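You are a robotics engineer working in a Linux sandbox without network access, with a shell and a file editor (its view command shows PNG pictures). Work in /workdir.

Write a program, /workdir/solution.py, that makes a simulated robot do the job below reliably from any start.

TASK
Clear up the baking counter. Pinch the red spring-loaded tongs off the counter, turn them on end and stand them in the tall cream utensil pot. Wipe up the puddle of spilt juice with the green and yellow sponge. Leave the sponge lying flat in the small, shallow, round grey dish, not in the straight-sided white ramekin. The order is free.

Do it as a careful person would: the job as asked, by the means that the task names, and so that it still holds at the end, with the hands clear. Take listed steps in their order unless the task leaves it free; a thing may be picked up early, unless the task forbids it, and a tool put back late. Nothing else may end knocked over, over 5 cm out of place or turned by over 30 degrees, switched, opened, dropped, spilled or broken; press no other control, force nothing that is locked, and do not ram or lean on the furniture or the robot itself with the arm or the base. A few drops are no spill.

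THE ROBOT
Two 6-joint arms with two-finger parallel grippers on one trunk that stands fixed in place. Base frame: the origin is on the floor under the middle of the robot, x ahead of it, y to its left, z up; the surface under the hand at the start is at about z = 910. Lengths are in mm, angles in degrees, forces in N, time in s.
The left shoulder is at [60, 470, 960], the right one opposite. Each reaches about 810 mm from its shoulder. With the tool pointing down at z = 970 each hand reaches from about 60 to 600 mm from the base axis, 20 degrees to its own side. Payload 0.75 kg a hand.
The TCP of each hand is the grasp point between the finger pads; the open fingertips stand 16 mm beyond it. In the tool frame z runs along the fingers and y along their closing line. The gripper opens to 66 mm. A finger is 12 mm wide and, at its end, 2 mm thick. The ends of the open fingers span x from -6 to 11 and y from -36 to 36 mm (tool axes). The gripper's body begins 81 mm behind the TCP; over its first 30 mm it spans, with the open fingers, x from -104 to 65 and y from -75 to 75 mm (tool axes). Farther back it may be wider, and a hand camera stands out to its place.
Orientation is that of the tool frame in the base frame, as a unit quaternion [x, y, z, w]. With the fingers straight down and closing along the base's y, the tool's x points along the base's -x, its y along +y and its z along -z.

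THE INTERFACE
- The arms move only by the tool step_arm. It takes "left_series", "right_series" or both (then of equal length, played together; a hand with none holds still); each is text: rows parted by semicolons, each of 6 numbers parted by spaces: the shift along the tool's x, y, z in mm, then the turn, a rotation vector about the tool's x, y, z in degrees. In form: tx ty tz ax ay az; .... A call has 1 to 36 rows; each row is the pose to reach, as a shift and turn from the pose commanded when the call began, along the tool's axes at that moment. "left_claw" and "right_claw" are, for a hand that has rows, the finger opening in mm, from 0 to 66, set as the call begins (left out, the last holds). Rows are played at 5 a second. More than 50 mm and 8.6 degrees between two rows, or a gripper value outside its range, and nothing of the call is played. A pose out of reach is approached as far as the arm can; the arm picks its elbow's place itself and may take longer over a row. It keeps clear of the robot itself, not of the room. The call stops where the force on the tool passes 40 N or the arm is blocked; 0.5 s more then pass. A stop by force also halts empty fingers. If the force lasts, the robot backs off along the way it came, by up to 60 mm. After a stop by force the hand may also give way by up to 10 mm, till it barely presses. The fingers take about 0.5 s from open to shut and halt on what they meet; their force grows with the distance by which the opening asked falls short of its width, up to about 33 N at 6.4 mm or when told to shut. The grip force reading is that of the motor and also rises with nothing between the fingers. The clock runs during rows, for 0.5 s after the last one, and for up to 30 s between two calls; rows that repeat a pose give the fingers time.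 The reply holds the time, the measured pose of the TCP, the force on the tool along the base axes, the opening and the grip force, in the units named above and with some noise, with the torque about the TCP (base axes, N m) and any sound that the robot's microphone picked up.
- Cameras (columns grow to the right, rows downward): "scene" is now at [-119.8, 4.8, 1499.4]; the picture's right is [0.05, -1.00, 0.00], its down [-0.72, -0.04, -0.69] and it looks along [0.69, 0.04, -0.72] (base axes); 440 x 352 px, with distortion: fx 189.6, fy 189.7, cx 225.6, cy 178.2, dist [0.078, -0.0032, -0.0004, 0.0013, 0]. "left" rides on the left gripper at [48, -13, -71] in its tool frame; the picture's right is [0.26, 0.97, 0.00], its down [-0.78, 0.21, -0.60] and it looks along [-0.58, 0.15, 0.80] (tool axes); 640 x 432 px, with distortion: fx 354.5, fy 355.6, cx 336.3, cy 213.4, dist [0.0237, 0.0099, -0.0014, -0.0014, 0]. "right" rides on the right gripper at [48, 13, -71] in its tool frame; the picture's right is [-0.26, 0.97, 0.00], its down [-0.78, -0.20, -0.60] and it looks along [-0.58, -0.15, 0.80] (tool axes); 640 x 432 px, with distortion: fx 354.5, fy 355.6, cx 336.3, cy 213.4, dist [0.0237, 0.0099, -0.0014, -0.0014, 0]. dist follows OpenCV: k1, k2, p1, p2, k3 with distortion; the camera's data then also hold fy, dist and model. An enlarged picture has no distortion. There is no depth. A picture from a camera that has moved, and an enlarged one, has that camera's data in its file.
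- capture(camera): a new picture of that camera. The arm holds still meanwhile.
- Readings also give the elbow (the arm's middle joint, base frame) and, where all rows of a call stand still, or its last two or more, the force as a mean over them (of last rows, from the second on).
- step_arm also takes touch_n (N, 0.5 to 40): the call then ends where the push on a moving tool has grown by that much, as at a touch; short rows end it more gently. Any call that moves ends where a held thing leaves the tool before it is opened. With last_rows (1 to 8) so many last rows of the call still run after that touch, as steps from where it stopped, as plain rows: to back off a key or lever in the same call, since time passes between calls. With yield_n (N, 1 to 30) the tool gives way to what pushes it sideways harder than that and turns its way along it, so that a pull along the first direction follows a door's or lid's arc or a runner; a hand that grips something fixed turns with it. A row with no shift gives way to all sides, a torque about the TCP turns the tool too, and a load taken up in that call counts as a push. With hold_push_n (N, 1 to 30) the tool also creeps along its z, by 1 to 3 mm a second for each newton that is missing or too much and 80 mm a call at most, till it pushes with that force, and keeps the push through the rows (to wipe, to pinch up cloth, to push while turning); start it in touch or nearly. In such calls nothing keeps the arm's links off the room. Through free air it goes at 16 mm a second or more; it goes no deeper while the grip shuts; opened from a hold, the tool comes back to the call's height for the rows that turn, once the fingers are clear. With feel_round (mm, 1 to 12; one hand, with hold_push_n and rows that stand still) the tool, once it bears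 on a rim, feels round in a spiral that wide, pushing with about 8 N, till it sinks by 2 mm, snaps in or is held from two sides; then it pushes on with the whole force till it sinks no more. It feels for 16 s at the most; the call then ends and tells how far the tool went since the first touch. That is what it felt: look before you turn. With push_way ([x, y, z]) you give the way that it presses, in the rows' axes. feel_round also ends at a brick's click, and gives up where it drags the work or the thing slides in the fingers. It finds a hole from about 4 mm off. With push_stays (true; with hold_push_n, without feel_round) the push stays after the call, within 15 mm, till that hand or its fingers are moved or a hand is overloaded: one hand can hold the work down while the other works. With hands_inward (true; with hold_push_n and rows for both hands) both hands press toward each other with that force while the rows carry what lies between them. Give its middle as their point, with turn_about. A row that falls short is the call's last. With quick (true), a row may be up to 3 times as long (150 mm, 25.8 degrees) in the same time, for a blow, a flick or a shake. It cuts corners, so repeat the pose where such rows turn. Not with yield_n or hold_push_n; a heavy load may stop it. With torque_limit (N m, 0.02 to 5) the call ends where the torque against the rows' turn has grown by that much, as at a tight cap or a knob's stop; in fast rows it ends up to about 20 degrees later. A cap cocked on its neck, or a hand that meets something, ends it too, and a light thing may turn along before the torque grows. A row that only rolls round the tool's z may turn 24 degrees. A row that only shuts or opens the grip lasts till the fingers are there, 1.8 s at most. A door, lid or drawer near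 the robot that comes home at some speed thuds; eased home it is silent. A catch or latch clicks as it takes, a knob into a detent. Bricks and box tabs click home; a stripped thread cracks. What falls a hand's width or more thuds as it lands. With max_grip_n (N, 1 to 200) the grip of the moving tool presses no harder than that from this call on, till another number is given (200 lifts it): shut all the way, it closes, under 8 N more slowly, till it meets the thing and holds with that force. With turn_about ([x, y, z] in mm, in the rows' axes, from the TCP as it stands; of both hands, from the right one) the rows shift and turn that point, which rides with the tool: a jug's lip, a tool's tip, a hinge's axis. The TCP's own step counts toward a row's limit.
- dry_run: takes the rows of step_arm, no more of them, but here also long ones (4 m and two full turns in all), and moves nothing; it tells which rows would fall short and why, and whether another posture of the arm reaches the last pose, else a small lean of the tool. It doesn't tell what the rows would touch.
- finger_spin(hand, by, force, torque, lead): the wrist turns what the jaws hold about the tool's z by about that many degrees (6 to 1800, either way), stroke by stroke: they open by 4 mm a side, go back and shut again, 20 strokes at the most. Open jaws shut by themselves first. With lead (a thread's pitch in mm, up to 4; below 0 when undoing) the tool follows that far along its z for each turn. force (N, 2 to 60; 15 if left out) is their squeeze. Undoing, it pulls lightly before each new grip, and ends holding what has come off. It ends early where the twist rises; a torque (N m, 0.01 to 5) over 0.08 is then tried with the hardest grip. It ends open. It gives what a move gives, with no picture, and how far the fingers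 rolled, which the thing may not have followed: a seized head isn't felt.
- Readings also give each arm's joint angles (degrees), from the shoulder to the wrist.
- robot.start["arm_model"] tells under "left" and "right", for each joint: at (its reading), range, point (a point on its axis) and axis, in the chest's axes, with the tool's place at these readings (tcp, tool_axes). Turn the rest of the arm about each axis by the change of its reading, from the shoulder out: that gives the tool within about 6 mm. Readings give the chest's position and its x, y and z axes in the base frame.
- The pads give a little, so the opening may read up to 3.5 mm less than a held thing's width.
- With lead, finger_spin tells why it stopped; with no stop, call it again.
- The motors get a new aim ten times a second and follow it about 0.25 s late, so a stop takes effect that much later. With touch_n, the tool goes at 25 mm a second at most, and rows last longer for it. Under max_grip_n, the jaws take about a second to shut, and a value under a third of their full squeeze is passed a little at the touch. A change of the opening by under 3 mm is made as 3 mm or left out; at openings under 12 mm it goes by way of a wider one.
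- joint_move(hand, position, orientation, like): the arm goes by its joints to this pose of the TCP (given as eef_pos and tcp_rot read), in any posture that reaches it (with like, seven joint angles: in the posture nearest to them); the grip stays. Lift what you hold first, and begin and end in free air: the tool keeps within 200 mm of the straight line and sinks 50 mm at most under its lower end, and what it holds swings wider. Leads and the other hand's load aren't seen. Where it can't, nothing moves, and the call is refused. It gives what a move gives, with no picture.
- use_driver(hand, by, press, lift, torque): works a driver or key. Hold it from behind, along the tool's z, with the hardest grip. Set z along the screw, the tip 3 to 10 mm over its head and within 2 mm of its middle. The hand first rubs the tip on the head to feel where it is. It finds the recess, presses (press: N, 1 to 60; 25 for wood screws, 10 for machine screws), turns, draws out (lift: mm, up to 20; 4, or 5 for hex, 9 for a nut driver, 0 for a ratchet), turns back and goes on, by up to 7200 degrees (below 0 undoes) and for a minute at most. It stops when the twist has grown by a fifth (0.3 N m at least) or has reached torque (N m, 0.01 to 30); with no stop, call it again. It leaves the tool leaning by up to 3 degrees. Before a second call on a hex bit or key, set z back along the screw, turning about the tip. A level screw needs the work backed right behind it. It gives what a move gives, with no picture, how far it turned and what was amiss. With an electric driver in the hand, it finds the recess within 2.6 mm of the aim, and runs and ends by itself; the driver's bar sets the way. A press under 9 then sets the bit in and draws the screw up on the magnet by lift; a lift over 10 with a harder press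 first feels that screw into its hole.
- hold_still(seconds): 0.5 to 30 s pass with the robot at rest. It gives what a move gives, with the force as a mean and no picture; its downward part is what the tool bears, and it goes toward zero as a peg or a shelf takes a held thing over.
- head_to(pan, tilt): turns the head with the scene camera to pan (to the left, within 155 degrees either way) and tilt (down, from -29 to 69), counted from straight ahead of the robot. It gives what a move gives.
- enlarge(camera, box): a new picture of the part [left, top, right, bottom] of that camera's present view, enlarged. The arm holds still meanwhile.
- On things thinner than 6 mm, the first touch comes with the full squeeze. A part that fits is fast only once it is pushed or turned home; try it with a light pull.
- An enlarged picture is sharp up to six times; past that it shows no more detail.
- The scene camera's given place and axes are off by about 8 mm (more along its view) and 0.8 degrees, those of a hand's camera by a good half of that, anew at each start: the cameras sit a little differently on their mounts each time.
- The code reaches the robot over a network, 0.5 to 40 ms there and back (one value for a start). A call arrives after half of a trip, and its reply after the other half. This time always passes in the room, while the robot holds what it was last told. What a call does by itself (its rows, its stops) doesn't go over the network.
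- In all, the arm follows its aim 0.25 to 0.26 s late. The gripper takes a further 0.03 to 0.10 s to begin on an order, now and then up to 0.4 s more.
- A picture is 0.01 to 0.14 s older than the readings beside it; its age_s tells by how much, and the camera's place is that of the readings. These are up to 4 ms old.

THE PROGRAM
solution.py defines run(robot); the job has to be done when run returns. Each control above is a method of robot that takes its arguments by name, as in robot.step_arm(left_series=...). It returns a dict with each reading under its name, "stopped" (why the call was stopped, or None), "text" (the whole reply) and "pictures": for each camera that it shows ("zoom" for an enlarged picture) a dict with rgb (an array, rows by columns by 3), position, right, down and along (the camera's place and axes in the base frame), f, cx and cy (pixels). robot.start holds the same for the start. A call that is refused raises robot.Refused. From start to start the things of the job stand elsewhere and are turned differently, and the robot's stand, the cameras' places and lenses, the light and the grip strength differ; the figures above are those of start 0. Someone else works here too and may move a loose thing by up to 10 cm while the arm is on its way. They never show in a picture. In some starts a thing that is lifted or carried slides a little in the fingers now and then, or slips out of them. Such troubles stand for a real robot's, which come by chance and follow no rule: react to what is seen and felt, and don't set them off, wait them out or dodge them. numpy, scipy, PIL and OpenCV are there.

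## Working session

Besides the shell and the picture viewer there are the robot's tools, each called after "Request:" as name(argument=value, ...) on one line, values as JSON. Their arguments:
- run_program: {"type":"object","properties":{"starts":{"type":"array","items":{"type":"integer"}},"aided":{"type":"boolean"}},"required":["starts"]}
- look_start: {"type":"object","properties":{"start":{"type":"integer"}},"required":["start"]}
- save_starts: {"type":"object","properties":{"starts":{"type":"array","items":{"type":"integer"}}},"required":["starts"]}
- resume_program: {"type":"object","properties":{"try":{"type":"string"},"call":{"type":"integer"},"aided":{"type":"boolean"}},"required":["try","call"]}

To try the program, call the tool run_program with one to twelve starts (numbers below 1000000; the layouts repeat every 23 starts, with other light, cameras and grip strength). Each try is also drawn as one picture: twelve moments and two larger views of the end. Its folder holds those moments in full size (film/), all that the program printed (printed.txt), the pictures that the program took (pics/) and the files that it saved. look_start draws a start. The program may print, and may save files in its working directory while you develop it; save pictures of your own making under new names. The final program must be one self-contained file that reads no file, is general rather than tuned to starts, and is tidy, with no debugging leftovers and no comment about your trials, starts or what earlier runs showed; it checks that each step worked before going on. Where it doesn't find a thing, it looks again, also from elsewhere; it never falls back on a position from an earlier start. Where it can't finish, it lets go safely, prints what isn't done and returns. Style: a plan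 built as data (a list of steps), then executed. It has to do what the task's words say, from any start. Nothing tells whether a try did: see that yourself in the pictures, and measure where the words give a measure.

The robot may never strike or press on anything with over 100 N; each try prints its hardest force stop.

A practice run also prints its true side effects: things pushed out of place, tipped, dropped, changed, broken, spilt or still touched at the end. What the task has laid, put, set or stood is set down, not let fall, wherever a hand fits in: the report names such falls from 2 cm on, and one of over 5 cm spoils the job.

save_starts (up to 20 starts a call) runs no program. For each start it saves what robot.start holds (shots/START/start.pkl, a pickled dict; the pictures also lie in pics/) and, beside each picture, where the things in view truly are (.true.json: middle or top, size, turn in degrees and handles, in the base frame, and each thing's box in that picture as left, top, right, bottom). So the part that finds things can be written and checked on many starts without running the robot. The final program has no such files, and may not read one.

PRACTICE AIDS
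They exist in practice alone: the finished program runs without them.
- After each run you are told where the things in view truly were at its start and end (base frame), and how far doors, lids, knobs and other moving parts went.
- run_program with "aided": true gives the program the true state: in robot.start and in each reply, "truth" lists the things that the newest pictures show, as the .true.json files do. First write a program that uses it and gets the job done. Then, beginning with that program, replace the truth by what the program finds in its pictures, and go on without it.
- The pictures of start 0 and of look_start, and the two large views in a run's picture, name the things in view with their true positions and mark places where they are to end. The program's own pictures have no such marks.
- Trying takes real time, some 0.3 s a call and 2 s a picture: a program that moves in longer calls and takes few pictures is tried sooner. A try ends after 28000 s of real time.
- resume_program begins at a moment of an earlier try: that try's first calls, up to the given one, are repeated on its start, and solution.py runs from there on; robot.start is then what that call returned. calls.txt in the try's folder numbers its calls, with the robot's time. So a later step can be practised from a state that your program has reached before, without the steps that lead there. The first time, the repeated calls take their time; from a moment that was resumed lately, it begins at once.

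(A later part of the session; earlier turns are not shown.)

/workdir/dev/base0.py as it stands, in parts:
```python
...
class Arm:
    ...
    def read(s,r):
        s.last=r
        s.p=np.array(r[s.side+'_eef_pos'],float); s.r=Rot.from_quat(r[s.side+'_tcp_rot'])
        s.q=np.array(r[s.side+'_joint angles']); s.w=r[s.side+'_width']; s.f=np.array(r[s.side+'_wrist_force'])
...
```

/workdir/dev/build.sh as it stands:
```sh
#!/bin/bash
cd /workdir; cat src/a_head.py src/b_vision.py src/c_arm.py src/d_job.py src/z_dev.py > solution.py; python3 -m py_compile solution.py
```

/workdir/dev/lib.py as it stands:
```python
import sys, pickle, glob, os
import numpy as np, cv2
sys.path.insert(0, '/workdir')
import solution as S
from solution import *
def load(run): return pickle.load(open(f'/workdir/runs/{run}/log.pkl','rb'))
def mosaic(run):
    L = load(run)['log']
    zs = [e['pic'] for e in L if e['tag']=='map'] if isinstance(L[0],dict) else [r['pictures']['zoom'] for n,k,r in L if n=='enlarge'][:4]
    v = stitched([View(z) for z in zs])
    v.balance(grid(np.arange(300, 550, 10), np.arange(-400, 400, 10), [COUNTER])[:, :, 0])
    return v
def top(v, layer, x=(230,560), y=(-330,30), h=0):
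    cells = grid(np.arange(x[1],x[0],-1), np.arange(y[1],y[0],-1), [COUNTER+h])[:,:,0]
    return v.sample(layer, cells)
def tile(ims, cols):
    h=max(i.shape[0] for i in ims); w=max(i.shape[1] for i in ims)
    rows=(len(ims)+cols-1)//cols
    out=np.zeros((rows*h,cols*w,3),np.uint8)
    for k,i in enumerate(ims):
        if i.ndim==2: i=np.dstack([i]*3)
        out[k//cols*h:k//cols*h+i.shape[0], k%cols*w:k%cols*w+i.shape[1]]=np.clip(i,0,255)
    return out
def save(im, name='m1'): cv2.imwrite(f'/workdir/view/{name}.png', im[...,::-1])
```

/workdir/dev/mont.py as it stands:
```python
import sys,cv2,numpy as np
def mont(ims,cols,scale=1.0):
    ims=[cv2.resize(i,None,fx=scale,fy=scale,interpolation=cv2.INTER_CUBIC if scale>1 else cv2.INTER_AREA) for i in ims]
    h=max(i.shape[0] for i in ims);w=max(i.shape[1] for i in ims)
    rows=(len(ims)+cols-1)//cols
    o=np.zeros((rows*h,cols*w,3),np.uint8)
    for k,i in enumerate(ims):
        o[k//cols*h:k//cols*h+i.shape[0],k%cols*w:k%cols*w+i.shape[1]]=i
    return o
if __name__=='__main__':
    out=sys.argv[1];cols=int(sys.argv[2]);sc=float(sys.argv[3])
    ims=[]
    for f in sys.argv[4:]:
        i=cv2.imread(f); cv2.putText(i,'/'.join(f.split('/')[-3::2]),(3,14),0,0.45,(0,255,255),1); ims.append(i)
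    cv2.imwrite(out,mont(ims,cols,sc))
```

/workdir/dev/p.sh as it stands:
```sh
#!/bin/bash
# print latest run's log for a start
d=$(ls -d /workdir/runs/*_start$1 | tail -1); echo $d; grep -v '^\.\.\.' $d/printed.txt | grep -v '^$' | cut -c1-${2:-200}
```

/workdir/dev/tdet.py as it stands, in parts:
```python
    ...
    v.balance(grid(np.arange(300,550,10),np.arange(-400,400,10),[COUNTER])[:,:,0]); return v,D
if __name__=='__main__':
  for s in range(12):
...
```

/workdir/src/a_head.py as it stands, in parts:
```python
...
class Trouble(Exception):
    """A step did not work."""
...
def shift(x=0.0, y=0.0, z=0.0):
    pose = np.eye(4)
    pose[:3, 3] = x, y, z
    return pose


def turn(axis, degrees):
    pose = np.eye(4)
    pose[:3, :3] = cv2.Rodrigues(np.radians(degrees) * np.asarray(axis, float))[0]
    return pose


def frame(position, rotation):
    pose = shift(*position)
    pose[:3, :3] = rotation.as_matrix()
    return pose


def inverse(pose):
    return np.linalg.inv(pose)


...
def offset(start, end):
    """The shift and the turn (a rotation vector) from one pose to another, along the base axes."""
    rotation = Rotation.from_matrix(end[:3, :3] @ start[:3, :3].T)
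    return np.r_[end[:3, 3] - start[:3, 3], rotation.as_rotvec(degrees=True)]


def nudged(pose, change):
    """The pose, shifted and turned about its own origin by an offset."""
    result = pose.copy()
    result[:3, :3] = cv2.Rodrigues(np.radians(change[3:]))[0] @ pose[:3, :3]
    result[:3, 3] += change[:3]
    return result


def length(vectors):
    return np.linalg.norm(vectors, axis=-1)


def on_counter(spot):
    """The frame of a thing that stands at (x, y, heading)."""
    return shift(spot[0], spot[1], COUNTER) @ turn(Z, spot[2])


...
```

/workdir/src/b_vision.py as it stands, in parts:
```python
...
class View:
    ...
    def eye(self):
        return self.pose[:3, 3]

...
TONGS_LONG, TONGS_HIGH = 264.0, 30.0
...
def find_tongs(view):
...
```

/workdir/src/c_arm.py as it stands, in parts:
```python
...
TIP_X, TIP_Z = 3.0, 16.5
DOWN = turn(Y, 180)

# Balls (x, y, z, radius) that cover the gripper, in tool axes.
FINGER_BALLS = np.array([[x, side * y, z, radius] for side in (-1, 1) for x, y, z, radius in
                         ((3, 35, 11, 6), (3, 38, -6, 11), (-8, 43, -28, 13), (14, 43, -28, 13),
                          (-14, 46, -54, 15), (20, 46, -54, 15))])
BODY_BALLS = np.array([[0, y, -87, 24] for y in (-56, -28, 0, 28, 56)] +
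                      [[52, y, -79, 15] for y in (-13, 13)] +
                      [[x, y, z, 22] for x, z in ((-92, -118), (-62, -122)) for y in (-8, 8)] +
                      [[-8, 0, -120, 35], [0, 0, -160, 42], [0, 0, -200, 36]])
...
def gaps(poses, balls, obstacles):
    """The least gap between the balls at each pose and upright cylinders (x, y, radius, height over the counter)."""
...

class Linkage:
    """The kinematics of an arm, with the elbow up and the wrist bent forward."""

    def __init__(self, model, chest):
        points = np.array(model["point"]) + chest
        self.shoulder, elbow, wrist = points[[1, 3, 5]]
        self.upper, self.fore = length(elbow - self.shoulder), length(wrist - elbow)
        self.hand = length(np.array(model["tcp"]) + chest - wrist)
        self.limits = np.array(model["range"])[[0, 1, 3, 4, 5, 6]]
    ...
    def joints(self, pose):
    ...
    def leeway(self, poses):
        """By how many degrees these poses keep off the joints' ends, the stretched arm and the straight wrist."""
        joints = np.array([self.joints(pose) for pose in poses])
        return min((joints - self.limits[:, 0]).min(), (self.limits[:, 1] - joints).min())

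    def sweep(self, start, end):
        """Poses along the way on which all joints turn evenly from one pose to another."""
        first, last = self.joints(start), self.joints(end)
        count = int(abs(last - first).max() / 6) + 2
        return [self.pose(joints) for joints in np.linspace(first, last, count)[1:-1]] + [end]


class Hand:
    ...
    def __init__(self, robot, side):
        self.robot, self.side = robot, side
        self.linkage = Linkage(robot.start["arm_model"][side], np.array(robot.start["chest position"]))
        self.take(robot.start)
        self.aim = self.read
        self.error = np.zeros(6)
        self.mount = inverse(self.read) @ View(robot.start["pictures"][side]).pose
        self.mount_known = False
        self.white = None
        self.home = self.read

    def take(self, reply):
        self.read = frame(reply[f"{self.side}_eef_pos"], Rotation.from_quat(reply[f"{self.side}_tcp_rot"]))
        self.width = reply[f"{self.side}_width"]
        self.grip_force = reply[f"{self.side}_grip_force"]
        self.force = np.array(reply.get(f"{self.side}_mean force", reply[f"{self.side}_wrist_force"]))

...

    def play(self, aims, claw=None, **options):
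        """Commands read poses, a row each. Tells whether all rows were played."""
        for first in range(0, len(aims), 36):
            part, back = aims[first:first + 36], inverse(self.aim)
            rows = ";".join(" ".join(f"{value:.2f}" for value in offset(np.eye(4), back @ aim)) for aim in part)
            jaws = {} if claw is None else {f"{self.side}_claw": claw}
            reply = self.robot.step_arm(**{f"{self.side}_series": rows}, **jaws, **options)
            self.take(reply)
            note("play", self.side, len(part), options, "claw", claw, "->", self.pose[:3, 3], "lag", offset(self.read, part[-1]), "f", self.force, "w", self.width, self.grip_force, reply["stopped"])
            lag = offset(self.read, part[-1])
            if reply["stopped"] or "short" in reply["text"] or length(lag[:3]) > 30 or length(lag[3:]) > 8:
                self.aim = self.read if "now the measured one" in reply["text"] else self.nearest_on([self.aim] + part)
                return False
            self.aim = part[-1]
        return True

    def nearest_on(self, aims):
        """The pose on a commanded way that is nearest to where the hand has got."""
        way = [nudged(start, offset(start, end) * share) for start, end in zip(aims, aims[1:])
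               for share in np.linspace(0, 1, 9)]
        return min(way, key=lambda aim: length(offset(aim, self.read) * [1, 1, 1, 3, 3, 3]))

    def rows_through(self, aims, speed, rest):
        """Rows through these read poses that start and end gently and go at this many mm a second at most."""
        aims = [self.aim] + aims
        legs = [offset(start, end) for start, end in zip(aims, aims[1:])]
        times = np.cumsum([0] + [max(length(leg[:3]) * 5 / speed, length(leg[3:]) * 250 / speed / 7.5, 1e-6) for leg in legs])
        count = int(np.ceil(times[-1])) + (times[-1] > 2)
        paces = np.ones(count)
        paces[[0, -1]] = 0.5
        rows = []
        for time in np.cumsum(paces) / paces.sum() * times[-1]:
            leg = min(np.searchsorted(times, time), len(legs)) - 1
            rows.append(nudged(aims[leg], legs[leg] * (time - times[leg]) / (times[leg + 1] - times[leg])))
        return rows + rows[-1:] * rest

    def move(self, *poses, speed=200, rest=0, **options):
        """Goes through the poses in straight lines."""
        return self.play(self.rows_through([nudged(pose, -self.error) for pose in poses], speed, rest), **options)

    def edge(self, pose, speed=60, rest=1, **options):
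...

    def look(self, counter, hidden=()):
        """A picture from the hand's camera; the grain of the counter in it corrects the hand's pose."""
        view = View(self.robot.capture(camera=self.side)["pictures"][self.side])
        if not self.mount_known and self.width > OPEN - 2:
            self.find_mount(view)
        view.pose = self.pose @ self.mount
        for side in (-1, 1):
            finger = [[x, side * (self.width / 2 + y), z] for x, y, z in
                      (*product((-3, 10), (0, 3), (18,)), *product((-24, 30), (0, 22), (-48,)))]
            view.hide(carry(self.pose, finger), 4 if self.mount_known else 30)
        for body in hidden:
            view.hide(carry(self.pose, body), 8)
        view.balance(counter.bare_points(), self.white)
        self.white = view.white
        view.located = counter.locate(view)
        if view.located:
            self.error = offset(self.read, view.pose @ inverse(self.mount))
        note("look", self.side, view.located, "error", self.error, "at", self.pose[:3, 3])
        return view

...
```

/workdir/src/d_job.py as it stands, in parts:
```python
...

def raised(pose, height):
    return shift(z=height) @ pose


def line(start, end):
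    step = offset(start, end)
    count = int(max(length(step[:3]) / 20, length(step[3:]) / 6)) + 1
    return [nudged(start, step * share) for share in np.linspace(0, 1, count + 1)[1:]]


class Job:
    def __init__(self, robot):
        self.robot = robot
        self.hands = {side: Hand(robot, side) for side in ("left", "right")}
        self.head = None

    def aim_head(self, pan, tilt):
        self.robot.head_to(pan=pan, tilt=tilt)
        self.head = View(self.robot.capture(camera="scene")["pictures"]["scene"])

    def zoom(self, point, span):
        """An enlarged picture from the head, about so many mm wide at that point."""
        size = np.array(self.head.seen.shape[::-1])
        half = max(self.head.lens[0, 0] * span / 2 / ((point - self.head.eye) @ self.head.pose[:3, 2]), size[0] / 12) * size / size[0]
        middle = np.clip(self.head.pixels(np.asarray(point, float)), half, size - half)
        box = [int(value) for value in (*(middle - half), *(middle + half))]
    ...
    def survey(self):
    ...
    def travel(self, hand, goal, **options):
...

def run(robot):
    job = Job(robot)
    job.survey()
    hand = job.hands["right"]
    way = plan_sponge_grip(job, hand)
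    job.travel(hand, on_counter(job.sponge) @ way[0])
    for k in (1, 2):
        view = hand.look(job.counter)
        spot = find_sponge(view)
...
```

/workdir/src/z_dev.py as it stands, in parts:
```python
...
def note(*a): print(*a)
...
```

View /workdir/view/m1.png

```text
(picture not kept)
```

```bash
cd /workdir/dev && cat > fric.py <<'E'
from lib import *
np.set_printoptions(precision=2)
def replay(run, side):
    D=load(run); st=D['start']
    lk=Linkage(st['arm_model'][side], np.array(st['chest position']))
    rd=lambda r: frame(r[f'{side}_eef_pos'], Rotation.from_quat(r[f'{side}_tcp_rot']))
    aim=rd(st); q0=lk.joints(aim); out=[]
    for n,k,r in D['log']:
        if n=='step_arm' and f'{side}_series' in k:
            rows=[np.array(x.split(),float) for x in k[f'{side}_series'].split(';')]
            aim=aim@nudged(np.eye(4),rows[-1])
            if r['stopped']: aim=rd(r)
            q=lk.joints(rd(r)); out.append((q, q-q0, lk.joints(aim)-q)); q0=q
    return out
if __name__=='__main__':
    for q,dq,lag in replay(sys.argv[1], sys.argv[2]):
        print(np.round(q).astype(int), ' '.join(f'{d:+6.1f}/{l:+5.2f}' for d,l in zip(dq,lag)))
E
python3 fric.py 011_start0 right; python3 - <<'E'
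import json
print([t for t in json.load(open('/workdir/shots/0/pics/000_scene.true.json')) if t['name'] in('soap dish','sponge')] if isinstance(json.load(open('/workdir/shots/0/pics/000_scene.true.json')),list) else list(json.load(open('/workdir/shots/0/pics/000_scene.true.json')).keys()))
E
```

```text
[ 40  28  58  -6  80 130]  +40.0/+0.10  +47.6/+0.26  -32.5/-0.48   -5.6/+0.24  -28.6/-0.60 +129.6/+0.50
[ 40  31  63  -4  72 130]   +0.0/-0.25   +2.6/+0.10   +4.2/-0.01   +1.8/+0.64   -7.9/-0.20   +0.5/-0.00
[ 40  31  65  -3  70 130]   -0.3/-0.33   +0.5/+0.09   +2.9/+0.32   +0.3/+0.66   -2.5/-0.54   +0.0/-0.23
[ 39  33  64  -3  70 129]   -0.8/-0.26   +1.6/+0.06   -1.8/-0.34   +0.2/+0.69   +0.3/-0.10   -0.9/-0.28
[ 36  43  45   4  87 126]   -2.9/-0.26  +10.2/+0.07  -19.1/+0.01   +7.2/+0.62  +17.2/-0.17   -2.9/-0.32
[ 35  47  39   6  92 125]   -1.0/-0.13   +4.0/-0.21   -5.5/+0.09   +2.0/+0.42   +4.5/-0.23   -1.0/-0.09
[ 35  47  40   6  90 125]   -0.0/+0.01   +0.1/-0.81   +1.4/+1.09   -0.0/+0.28   -1.5/-0.91   -0.0/-0.19
[ 35  47  41   6  90 125]   +0.0/-0.00   -0.1/-0.75   +0.2/+0.84   -0.1/+0.40   -0.2/-0.72   -0.1/-0.10
[ 35  48  33   6  96 126]   +0.0/-0.05   +0.8/-0.36   -7.4/+0.29   -0.1/+0.57   +6.2/-0.16   +0.8/-0.12
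[ 46  18  90   5  72 134]  +11.0/+0.18  -30.4/-2.21  +56.4/+0.60   -0.6/+0.41  -24.8/-0.52   +8.2/+0.31
[ 46  16  93   5  67 135]   +0.4/+0.01   -1.4/-1.73   +3.7/+0.21   +0.1/+0.90   -4.7/-0.26   +0.5/-0.40
[ 45  18  90   6  68 132]   -1.9/-0.20   +1.2/+0.20   -3.5/-0.63   +0.8/+0.65   +1.2/+0.29   -2.4/-0.37
[ 43  22  84   6  71 131]   -1.8/-0.27   +4.6/+0.16   -5.4/-0.33   -0.0/+0.35   +2.5/+0.11   -1.7/-0.15
[ 41  25  80   6  73 129]   -1.7/-0.31   +2.9/+0.07   -4.7/+0.05   -0.1/+0.20   +2.0/-0.23   -1.4/-0.04
[ 37  34  57   5  87 127]   -4.2/-0.22   +8.8/+0.16  -22.6/-0.53   -0.7/+0.47  +14.2/+0.20   -2.7/-0.10
[ 40  25  79   5  76 128]   +2.8/+0.20   -9.2/-2.30  +22.2/+0.40   -0.0/+0.54  -11.2/-0.29   +1.6/+0.34
[ 40  23  83   6  71 128]   +0.2/+0.25   -1.4/-2.07   +3.2/+0.35   +0.5/+0.74   -4.2/-0.24   +0.2/-0.03
[ 43  19  89   6  69 130]   +2.8/+0.02   -3.8/-2.23   +6.0/+0.82   +0.1/+0.76   -2.1/-0.58   +2.0/-0.03
[ 45  15  96   6  66 133]   +2.5/+0.03   -4.5/-1.80   +7.0/+0.29   +0.1/+0.62   -3.0/-0.19   +2.7/-0.17
[ 47  16  92   6  67 135]   +2.2/+0.08   +1.4/+0.30   -3.9/-0.81   -0.2/+0.55   +0.7/+0.59   +2.3/-0.18
[ 45  22  84   6  71 133]   -2.2/-0.47   +6.0/+0.27   -7.6/-0.46   -0.0/+0.64   +3.9/+0.08   -2.3/-0.41
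[ 42  27  77   6  73 131]   -3.1/-0.45   +4.4/+0.13   -7.0/-0.01   +0.2/+0.61   +2.6/-0.24   -2.5/-0.42
[ 37  34  53   5  91 127]   -5.2/-0.26   +7.5/-0.05  -24.4/-0.07   -0.5/+0.47  +17.3/+0.05   -3.5/-0.28
[ 35  -2 107   5  74 123]   -2.3/-0.20  -36.0/-1.70  +53.9/+0.63   +0.2/+0.61  -16.4/-0.23   -3.9/-0.37
[ 34  -3 110   6  71 123]   -0.2/-0.20   -1.3/-1.34   +3.1/+0.26   +0.6/+0.73   -3.0/-0.21   -0.6/-0.50
[ 34  -3 111   6  68 122]   +0.0/-0.20   +0.1/-0.14   +1.7/+0.41   +0.1/+0.83   -3.0/-0.27   -0.2/-0.74
[ 34  -3 112   6  68 122]   +0.0/-0.20   -0.0/-0.12   +0.1/+0.34   -0.1/+0.95   -0.1/-0.19   -0.0/-0.69
[ 34  -4 102   6  81 124]   +0.0/-0.21   -1.3/-1.54   -9.8/-0.44   +0.0/+0.49  +12.8/+0.27   +1.2/-0.30
['time_s', 'things']
```

```bash
cd /workdir && python3 - <<'E'
p='src/c_arm.py'; s=open(p).read()
a=s.index("    def play(self, aims"); b=s.index("    def look(self")
s=s[:a]+'''    def play(self, aims, claw=None, **options):
        """Commands read poses, a row each. Gives why the hand did not get to the last, or None."""
        for first in range(0, len(aims), 36):
            part, back = aims[first:first + 36], inverse(self.aim)
            rows = ";".join(" ".join(f"{value:.2f}" for value in offset(np.eye(4), back @ aim)) for aim in part)
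            jaws = {} if claw is None else {f"{self.side}_claw": claw}
            reply = self.robot.step_arm(**{f"{self.side}_series": rows}, **jaws, **options)
            self.take(reply)
            note("play", self.side, len(part), options, "claw", claw, "->", self.pose[:3, 3], "lag", offset(self.read, part[-1]), "f", self.force, "w", self.width, self.grip_force, reply["stopped"])
            lag = offset(self.read, part[-1])
            if reply["stopped"] or "short" in reply["text"] or length(lag[:3]) > 40 or length(lag[3:]) > 10:
                self.aim = self.read if "now the measured one" in reply["text"] else self.nearest_on([self.aim] + part)
                return reply["stopped"] or "the arm fell short"
            self.aim = part[-1]
        return None

    def nearest_on(self, aims):
        """The pose on a commanded way that is nearest to where the hand has got."""
        way = [nudged(start, offset(start, end) * share) for start, end in zip(aims, aims[1:])
               for share in np.linspace(0, 1, 9)]
        return min(way, key=lambda aim: length(offset(aim, self.read) * [1, 1, 1, 3, 3, 3]))

    def move(self, *poses, speed=150, rest=1, touching=False, **options):
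        """Goes through the poses in straight lines. Each joint's command leads it by what friction holds it back."""
        reached = self.linkage.joints(self.read)
        lead, going, aims = self.linkage.joints(self.aim) - reached, np.zeros(6), [self.aim]
        for pose in paced([self.read] + [nudged(pose, -self.error) for pose in poses], speed):
            joints = self.linkage.joints(pose)
            moves = abs(joints - reached) > 0.1
            going[moves], reached[moves] = np.sign(joints - reached)[moves], joints[moves]
            lead[going < 0], lead[going > 0] = self.drag[0, going < 0], self.drag[1, going > 0]
            aims += line(aims[-1], self.linkage.pose(joints + lead), 46, 8)
        stop = self.play(aims[1:] + aims[-1:] * rest, **options)
        if stop:
            raise Trouble(f"the {self.side} hand was held up: {stop}")
        if not touching:
            lag = self.linkage.joints(self.aim) - self.linkage.joints(self.read)
            self.drag += 0.7 * np.array([going < 0, going > 0]) * (np.clip(lag, DRAG - 1.5, DRAG + 1.5) - self.drag)
        note("   left", offset(self.pose, poses[-1]))

    def settle(self, pose, within=2.5, **options):
        """Goes to a pose, and takes out what is left of the way down to so many mm."""
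        for _ in range(4):
            self.move(pose, **options)
            if np.all(abs(offset(self.pose, pose)[:3]) < within):
                break

    def jaws(self, opening, rows=3, **options):
        self.play([self.aim] * rows, claw=opening, **options)

'''+s[b:]
s=s.replace("        self.error = np.zeros(6)\n","        self.error = np.zeros(6)\n        self.drag = DRAG.copy()\n")
s=s.replace('''# Balls (x''','''# By how many degrees each joint trails its command, going down and going up.
DRAG = np.array([[-0.2, -1.8, -0.4, -0.2, -0.3, -0.2], [0.2, 0.1, 0.4, 0.2, 0.1, 0.2]])

# Balls (x''')
s=s.replace('''class Linkage:''','''def raised(pose, height):
    return shift(z=height) @ pose


def line(start, end, mm=20, degrees=6):
    """Poses on the straight way from one pose to another, that far apart at most."""
    step = offset(start, end)
    count = int(max(length(step[:3]) / mm, length(step[3:]) / degrees)) + 1
    return [nudged(start, step * share) for share in np.linspace(0, 1, count + 1)[1:]]


def paced(poses, speed):
    """A pose for each row of a move through these poses that starts and ends gently; speed is in mm a second."""
    legs = [offset(start, end) for start, end in zip(poses, poses[1:])]
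    times = np.cumsum([0] + [max(length(leg[:3]), 5 * length(leg[3:]), 1e-6) * 5 / speed for leg in legs])
    paces = np.ones(int(np.ceil(times[-1])) + (times[-1] > 2))
    paces[[0, -1]] = 0.5
    rows = []
    for time in np.cumsum(paces) / paces.sum() * times[-1]:
        leg = min(np.searchsorted(times, time), len(legs)) - 1
        rows.append(nudged(poses[leg], legs[leg] * (time - times[leg]) / (times[leg + 1] - times[leg])))
    return rows


class Linkage:''')
open(p,'w').write(s)
p='src/d_job.py'; s=open(p).read()
s=s[:s.index("def raised")]+s[s.index("class Job"):]
s=s[:s.index("def run(robot)")]+'''def tongs_grip(flip, lean, place):
    """The tool's pose in the frame of the tongs."""
    return shift(place, 0, 15) @ turn(Y, -lean) @ turn(Z, flip) @ DOWN @ shift(x=-TIP_X, z=-6)


def upright(pot, azimuth, height):
    """The frame of the tongs on end over the pot, with their tips that high over the counter."""
    return on_counter([*pot[:2], azimuth]) @ shift(z=height) @ turn(Y, 90) @ shift(-TONGS_LONG, 0, -15)


def run(robot):
    pass
'''
open(p,'w').write(s)
E
bash dev/build.sh; cat > dev/feas.py <<'E'
from lib import *
import json
for s in range(23):
    st=pickle.load(open(f'/workdir/shots/{s}/start.pkl','rb'))
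    T={t['name']:t for t in json.load(open(f'/workdir/shots/{s}/pics/000_scene.true.json'))['things']}
    lk=Linkage(st['arm_model']['left'], np.array(st['chest position']))
    t=T['tongs']; h=t['yaw']; c=np.array(t['centre'][:2]); d=np.array([np.cos(np.radians(h)),np.sin(np.radians(h))])
    spot=np.r_[c-d*122.5,h]; pot=np.r_[T['utensil pot']['centre'][:2],0]
    obs=[(*pot[:2],55,130)]
    row=[]
    for lean in (-15,0,15,25,35):
        g=tongs_grip(0,lean,98); G=on_counter(spot)@g
        way=[G,raised(G,50),G@shift(z=-60)]
        room=min(gaps(way,BODY_BALLS,obs+[(0,0,9999,0)]).min(),gaps(way,FINGER_BALLS,obs).min())
        best=max(((min(lk.leeway([upright(pot,az,z)@g for z in (5,80,160)]),40),az) for az in range(0,360,10)))
        row.append(f"{lk.leeway(way):4.0f}/{room:3.0f} J6{lk.joints(G)[5]:+4.0f} p{best[0]:3.0f}@{best[1]}")
    print(s,np.round(c),round(h),np.round(pot[:2]),' | '.join(row))
E
cd dev; python3 feas.py
```

```text
0 [341. 340.] 94 [405.  77.]   47/ 80 J6-105 p 40@180 |   50/ 84 J6-122 p 40@190 |   40/ 69 J6-134 p 40@180 |   33/ 56 J6-139 p 40@170 |   26/ 42 J6-143 p 35@100
1 [293. 231.] -125 [421.  14.]   46/ 80 J6 +68 p 40@160 |   50/ 84 J6 +83 p 40@170 |   50/ 69 J6+100 p 36@90 |   47/ 56 J6+110 p 30@100 |   44/ 42 J6+119 p 21@110
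2 [431. 282.] 107 [388.  14.]   48/ 80 J6-124 p 40@170 |   39/ 84 J6-136 p 40@170 |   28/ 69 J6-142 p 40@90 |   17/ 56 J6-144 p 34@160 |    5/ 42 J6-144 p 27@150
3 [420. 325.] -116 [394.  48.]   48/ 80 J6 +83 p 40@180 |   47/ 84 J6 +97 p 40@180 |   43/ 69 J6+110 p 40@170 |   39/ 56 J6+117 p 38@90 |   34/ 42 J6+123 p 32@100
4 [373. 159.] -160 [361. -32.]   51/ 60 J6+105 p 40@160 |   43/ 76 J6+118 p 40@160 |   31/ 69 J6+126 p 34@160 |   23/ 56 J6+129 p 30@150 |   14/ 42 J6+130 p 20@140
5 [359. 255.] 115 [479.  12.]   30/ 80 J6-143 p 38@100 |   23/ 84 J6-152 p 37@170 |   18/ 69 J6-157 p 28@160 |   17/ 56 J6-158 p 21@110 |    7/ 42 J6-159 p  4@140
6 [380.  89.] -163 [450. -50.]   42/ 23 J6+105 p 33@160 |   33/ 19 J6+115 p 30@160 |   17/ 20 J6+121 p 22@150 |    1/ 24 J6+123 p 11@140 |  -14/ 30 J6+122 p-14@240
7 [330. 307.] -90 [420.  45.]   42/ 80 J6 +49 p 40@170 |   50/ 84 J6 +62 p 40@180 |   48/ 69 J6 +80 p 40@170 |   48/ 56 J6 +94 p 32@100 |   47/ 42 J6+108 p 25@110
8 [402. 304.] -178 [460.  80.]   29/ 80 J6+145 p 40@180 |   21/ 84 J6+154 p 40@180 |   17/ 69 J6+158 p 40@100 |   16/ 56 J6+159 p 35@170 |    4/ 42 J6+159 p 28@160
9 [312. 183.] -144 [376.  14.]   49/ 48 J6 +84 p 40@170 |   48/ 58 J6 +98 p 40@170 |   43/ 69 J6+111 p 39@160 |   39/ 56 J6+119 p 36@90 |   34/ 42 J6+124 p 29@100
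10 [492. 370.] 4 [482.  44.]   25/ 80 J6 -15 p 40@100 |   45/ 84 J6 -18 p 40@170 |   42/ 69 J6 -24 p 33@100 |   29/ 56 J6 -32 p 26@160 |   18/ 42 J6 -48 p 15@120
11 [342. 331.] -81 [430.   5.]   41/ 80 J6 +46 p 40@160 |   50/ 84 J6 +58 p 40@170 |   47/ 69 J6 +76 p 33@160 |   46/ 56 J6 +90 p 27@100 |   45/ 42 J6+105 p 16@110
12 [310. 276.] 41 [343. -12.]   47/ 80 J6 -67 p 40@160 |   50/ 84 J6 -83 p 40@170 |   50/ 69 J6-100 p 40@160 |   48/ 56 J6-111 p 32@90 |   44/ 42 J6-121 p 25@100
13 [465. 302.] 113 [463. -14.]   46/ 80 J6-127 p 37@160 |   38/ 84 J6-137 p 33@160 |   25/ 69 J6-143 p 26@100 |   12/ 56 J6-144 p 18@110 |   -7/ 42 J6-143 p -5@130
14 [385. 236.] 97 [408. -45.]   47/ 80 J6-123 p 37@90 |   40/ 84 J6-135 p 38@90 |   31/ 69 J6-142 p 26@150 |   20/ 56 J6-144 p 19@100 |    9/ 42 J6-145 p  3@130
15 [386. 321.] 128 [348. 105.]   28/ 80 J6-145 p 40@170 |   21/ 84 J6-154 p 40@180 |   16/ 65 J6-159 p 40@180 |   15/ 48 J6-160 p 40@180 |    8/ 35 J6-161 p 40@170
16 [371. 273.] -21 [377.  97.]   33/ 46 J6 -10 p 40@170 |   50/ 60 J6 -12 p 40@190 |   38/ 69 J6 -17 p 40@180 |   26/ 56 J6 -24 p 40@180 |   14/ 42 J6 -39 p 39@170
17 [353. 172.] 88 [449. -34.]   48/ 80 J6-124 p 35@160 |   39/ 84 J6-136 p 36@160 |   28/ 61 J6-142 p 25@100 |   17/ 46 J6-144 p 16@110 |    5/ 26 J6-144 p-14@240
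18 [372. 312.] 34 [398.  69.]   41/ 80 J6 -52 p 40@180 |   50/ 84 J6 -64 p 40@190 |   49/ 69 J6 -81 p 40@180 |   49/ 56 J6 -94 p 40@170 |   50/ 42 J6-107 p 36@100
19 [265. 361.] -79 [395.  90.]   41/ 80 J6 +41 p 40@180 |   41/ 84 J6 +55 p 40@190 |   36/ 69 J6 +76 p 40@180 |   33/ 56 J6 +93 p 40@170 |   30/ 42 J6+109 p 37@100
20 [400. 292.] 131 [344.  82.]   21/ 80 J6-153 p 40@170 |   15/ 80 J6-160 p 40@180 |   12/ 66 J6-163 p 40@180 |   11/ 54 J6-164 p 40@180 |    1/ 42 J6-164 p 40@90
21 [411. 394.] -167 [354. 129.]   26/ 80 J6+147 p 40@170 |   19/ 84 J6+156 p 40@180 |   15/ 69 J6+160 p 40@180 |   13/ 56 J6+162 p 40@180 |    7/ 42 J6+162 p 40@180
22 [410. 307.] 62 [424.  71.]   46/ 80 J6 -76 p 40@180 |   48/ 84 J6 -90 p 40@190 |   46/ 69 J6-104 p 40@170 |   43/ 56 J6-112 p 38@170 |   39/ 36 J6-119 p 32@160
```

```bash
cd /workdir && python3 - <<'E'
p='src/d_job.py'; s=open(p).read()
s=s[:s.index("def run(robot)")]+'''def run(robot):
    job = Job(robot)
    job.survey()
    hand = job.hands["left"]
    grip = tongs_grip(0, 15, 98)
    job.travel(hand, on_counter(job.tongs) @ grip @ shift(z=-110))
    for back in (50, 0):
        view = hand.look(job.counter)
        spot = find_tongs(view)
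        note("tongs", spot)
        if spot is not None: job.tongs = spot
        hand.settle(on_counter(job.tongs) @ grip @ shift(z=-back), speed=80)
    hand.look(job.counter)
    hand.jaws(0, rows=5)
    hand.look(job.counter)
    job.zoom(hand.pose[:3, 3], 330)
    hand.move(raised(hand.pose, 40), speed=60)
    hand.look(job.counter)
    job.zoom(hand.pose[:3, 3], 330)
    hand.move(raised(hand.pose, 200))
    az = max(range(0, 360, 10), key=lambda az: min(hand.linkage.leeway([upright(job.pot, az, z) @ grip for z in (5, 80, 160)]), 35) - 0.01 * abs(az - 170))
    goal = upright(job.pot, az, 175) @ grip
    note("az", az, hand.linkage.joints(hand.pose), hand.linkage.joints(goal))
    hand.move(*hand.linkage.sweep(hand.pose, goal))
    for z in (150, 100, 40, 12, 4):
        hand.look(job.counter)
        job.zoom(hand.pose[:3, 3] - 60 * Z, 400)
        hand.settle(upright(job.pot, az, z) @ grip, speed=60, touching=z < 10)
    hand.look(job.counter)
    for w in (30, 42, 54, 66):
        hand.jaws(w)
        job.zoom(hand.pose[:3, 3] - 30 * Z, 400)
    hand.look(job.counter)
    hand.move(hand.pose @ shift(z=-90), speed=50)
    hand.look(job.counter)
    job.zoom(np.r_[job.pot[:2], 1050], 400)
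'''
open(p,'w').write(s)
E
bash dev/build.sh
```

```text
(no output)
```

Request:
run_program(starts=[0], aided=true)

```text
start 0: the program crashed; ended at 20 s after 19 calls; force stops 0; side effects: tongs is still touched; tongs/arm is still touched; cubby sponge was laid on the spill, not wiped over it; picture: runs/012_start0/film.png
truly, at the start (base frame, mm): tongs middle [341.0, 340.0, 925.0], turned 94.0 degrees; utensil pot middle [405.0, 77.0, 975.0], turned 98.0 degrees; sponge middle [500.0, -120.0, 926.0]; soap dish middle [331.0, -250.0, 926.0], turned -28.0 degrees; egg steamer lid middle [476.0, -630.0, 1024.0], turned to -0.0 degrees (shut 0.0, open 95.0); egg steamer switch middle [377.0, -618.0, 937.0], turned to 0.0 degrees (shut 0.0, open 16.0); egg steamer middle [481.0, -630.0, 949.0], turned -90.0 degrees; orange half middle [625.0, -425.0, 931.0], turned -90.0 degrees; stand mixer beater middle [710.0, 450.0, 1041.0], turned to 0.0 degrees (shut 0.0, open 180.0); mixer bowl middle [710.0, 432.0, 1026.0], turned -90.0 degrees; orange half middle [645.0, -345.0, 931.0], turned -90.0 degrees; flat plate middle [655.0, -390.0, 912.0], turned -90.0 degrees; juice glass middle [680.0, -560.0, 953.0], turned -90.0 degrees
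truly, at the end (base frame, mm): tongs middle [434.0, 302.0, 1060.0], turned 115.0 degrees; utensil pot middle [405.0, 77.0, 975.0], turned 98.0 degrees; sponge middle [500.0, -120.0, 926.0]; soap dish middle [331.0, -250.0, 926.0], turned -28.0 degrees; egg steamer lid middle [476.0, -630.0, 1024.0], turned to -0.0 degrees (shut 0.0, open 95.0); egg steamer switch middle [377.0, -618.0, 937.0], turned to 0.0 degrees (shut 0.0, open 16.0); kitchen scale middle [680.0, 170.0, 919.0], turned -90.0 degrees; stand mixer beater middle [710.0, 450.0, 1041.0], turned to 0.0 degrees (shut 0.0, open 180.0); mixer bowl middle [710.0, 432.0, 1026.0], turned -90.0 degrees; egg steamer middle [481.0, -630.0, 949.0], turned -90.0 degrees; utensil drawer middle [507.0, 270.0, 755.0], slid to 0.0 (shut 0.0, open 359.0); wooden spoon middle [590.0, 0.0, 913.0], turned 75.0 degrees; stand mixer head middle [791.0, 450.0, 1196.0], turned to -0.0 degrees (shut 0.0, open 50.0); orange half middle [625.0, -425.0, 931.0], turned -90.0 degrees; orange half middle [645.0, -345.0, 931.0], turned -90.0 degrees; stand mixer middle [780.0, 450.0, 1022.0], turned -90.0 degrees
truly, parts that move: egg steamer lid turns from 0 (shut) to 95 (open) degrees: -0 at the start, -0 to -0 on the way, -0 at the end; egg steamer switch turns from 0 (shut) to 16 (open) degrees: 0 at the start, 0 to 0 on the way, 0 at the end; stand mixer beater turns from 0 (shut) to 180 (open) degrees: 0 at the start, 0 to 0 on the way, 0 at the end; utensil drawer slides from 0 (shut) to 359 (open) mm: 0 at the start, 0 to 0 on the way, 0 at the end; stand mixer head turns from 0 (shut) to 50 (open) degrees: -0 at the start, -0 to -0 on the way, -0 at the end
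8.  -1.3 -2.   0. ] f [  1.7  -0.6 -11. ] w 11.9 32.9 None
   left [-0.3  0.1  3.9 -0.2 -0.3  0.3]
   #17 truth tongs [428.0, 310.0, 953.0] 117.0 12 None [910.0, 996.0]
look left True error [-13.3   7.2 -20.4  -1.1   0.2  -2.7] at [432.9 289.8 965.6]
play left 9 {} claw None -> [ 432.5  289.9 1088.3] lag [-26.   14.6  73.5  -1.3  -2.   -0.2] f [-21.1  12.6 -14.9] w 11.9 32.7 None



............................................................................................................................................................................................................................................................................................................................................................................................................................................................................................................................................................................................................................................................................................................................................................................................................................................................................................................................................................................................................................................................................................................................................................................................................................................................................................................................................................................................................................................................................................................................................................
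Traceback (most recent call last):
  File "solution.py", line 803, in run
    try: _run(tap)
         ~~~~^^^^^
  File "solution.py", line 762, in run
    hand.move(raised(hand.pose, 200))
    ~~~~~~~~~^^^^^^^^^^^^^^^^^^^^^^^^
  File "solution.py", line 586, in move
    raise Trouble(f"the {self.side} hand was held up: {stop}")
<run_path>.Trouble: the left hand was held up: the arm fell short
```

```bash
cd /workdir && dev/p.sh 0 150 | tail -n +6 && P=$(ls -d runs/*_start0 | tail -1)/pics && python3 dev/mont.py view/m1.png 4 0.62 $(ls $P/*_left.png | tail -n +2) && python3 dev/mont.py view/m2.png 4 0.9 $(ls $P/*_zoom.png | tail -n +5)
```

```text
survey [400.6  71.6  11.8] [ 328.8 -262.8    1.1] [ 497.1 -129.8   89.6] [356.4 208.4  94. ]
travel 45.0 (0, 0)
play left 18 {} claw None -> [ 351.7  278.3 1039.5] lag [ 1.7 -1.4 -0.5 -0.4 -0.3  0.2] f [-8.6  8.  -3.9] w 66.0 0.0 None
   left [-0.2  0.8 -1.7 -0.1  0.3  0.3]
mount [  9.3   2.3 -19.6] 0.42
look left True error [ -2.6   6.  -17.1  -1.3   0.9  -2.7] at [ 349.1  284.3 1022.4]
tongs [355.8 206.9  94.1]
play left 5 {} claw None -> [349.5 293.  980.6] lag [ 0.3  1.2 -3.6  0.2  0.3  0.3] f [ 0.6 -2.3  6.8] w 66.0 0.2 None
   left [ 0.   0.  -0.8  0.1  0.2 -0.1]
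   #10 truth tongs [422.0, 306.0, 925.0] 126.0 0 None [910.0, 940.0]
look left True error [ -4.1   7.2 -18.7  -1.1   0.8  -2.8] at [348.  294.2 979. ]
tongs [500.4 209.1 126.7]
play left 13 {} claw None -> [441.1 289.9 930.8] lag [ 0.9 -0.5 -0.1 -0.4 -0.1  0.6] f [-16.4   8.5  -3.8] w 66.0 0.1 None
   left [-0.  -1.1  0.8 -0.4 -0.2  0.2]
   #12 truth tongs [421.0, 306.0, 925.0] 126.0 0 None [910.0, 940.0]
look left True error [-12.8   7.6 -19.   -1.5  -0.1  -2.7] at [432.4 290.3 930.5]
play left 5 {} claw 0 -> [433.1 290.3 930.9] lag [ 0.2 -0.5 -0.5 -0.2 -0.2  0. ] f [-13.1   7.3  -0.3] w 11.9 32.8 None
   #14 truth tongs [425.0, 312.0, 925.0] 119.0 1 None [909.0, 941.0]
look left False error [-12.8   7.6 -19.   -1.5  -0.1  -2.7] at [433.1 290.3 930.9]
play left 6 {} claw None -> [433.4 290.2 967. ] lag [-0.7 -0.1 18.  -1.3 -2.   0. ] f [  1.7  -0.6 -11. ] w 11.9 32.9 None
   left [-0.3  0.1  3.9 -0.2 -0.3  0.3]
   #17 truth tongs [428.0, 310.0, 953.0] 117.0 12 None [910.0, 996.0]
look left True error [-13.3   7.2 -20.4  -1.1   0.2  -2.7] at [432.9 289.8 965.6]
play left 9 {} claw None -> [ 432.5  289.9 1088.3] lag [-26.   14.6  73.5  -1.3  -2.   -0.2] f [-21.1  12.6 -14.9] w 11.9 32.7 None
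Traceback (most recent call last):
  File "solution.py", line 803, in run
    try: _run(tap)
         ~~~~^^^^^
  File "solution.py", line 762, in run
    hand.move(raised(hand.pose, 200))
    ~~~~~~~~~^^^^^^^^^^^^^^^^^^^^^^^^
  File "solution.py", line 586, in move
    raise Trouble(f"the {self.side} hand was held up: {stop}")
<run_path>.Trouble: the left hand was held up: the arm fell short
```

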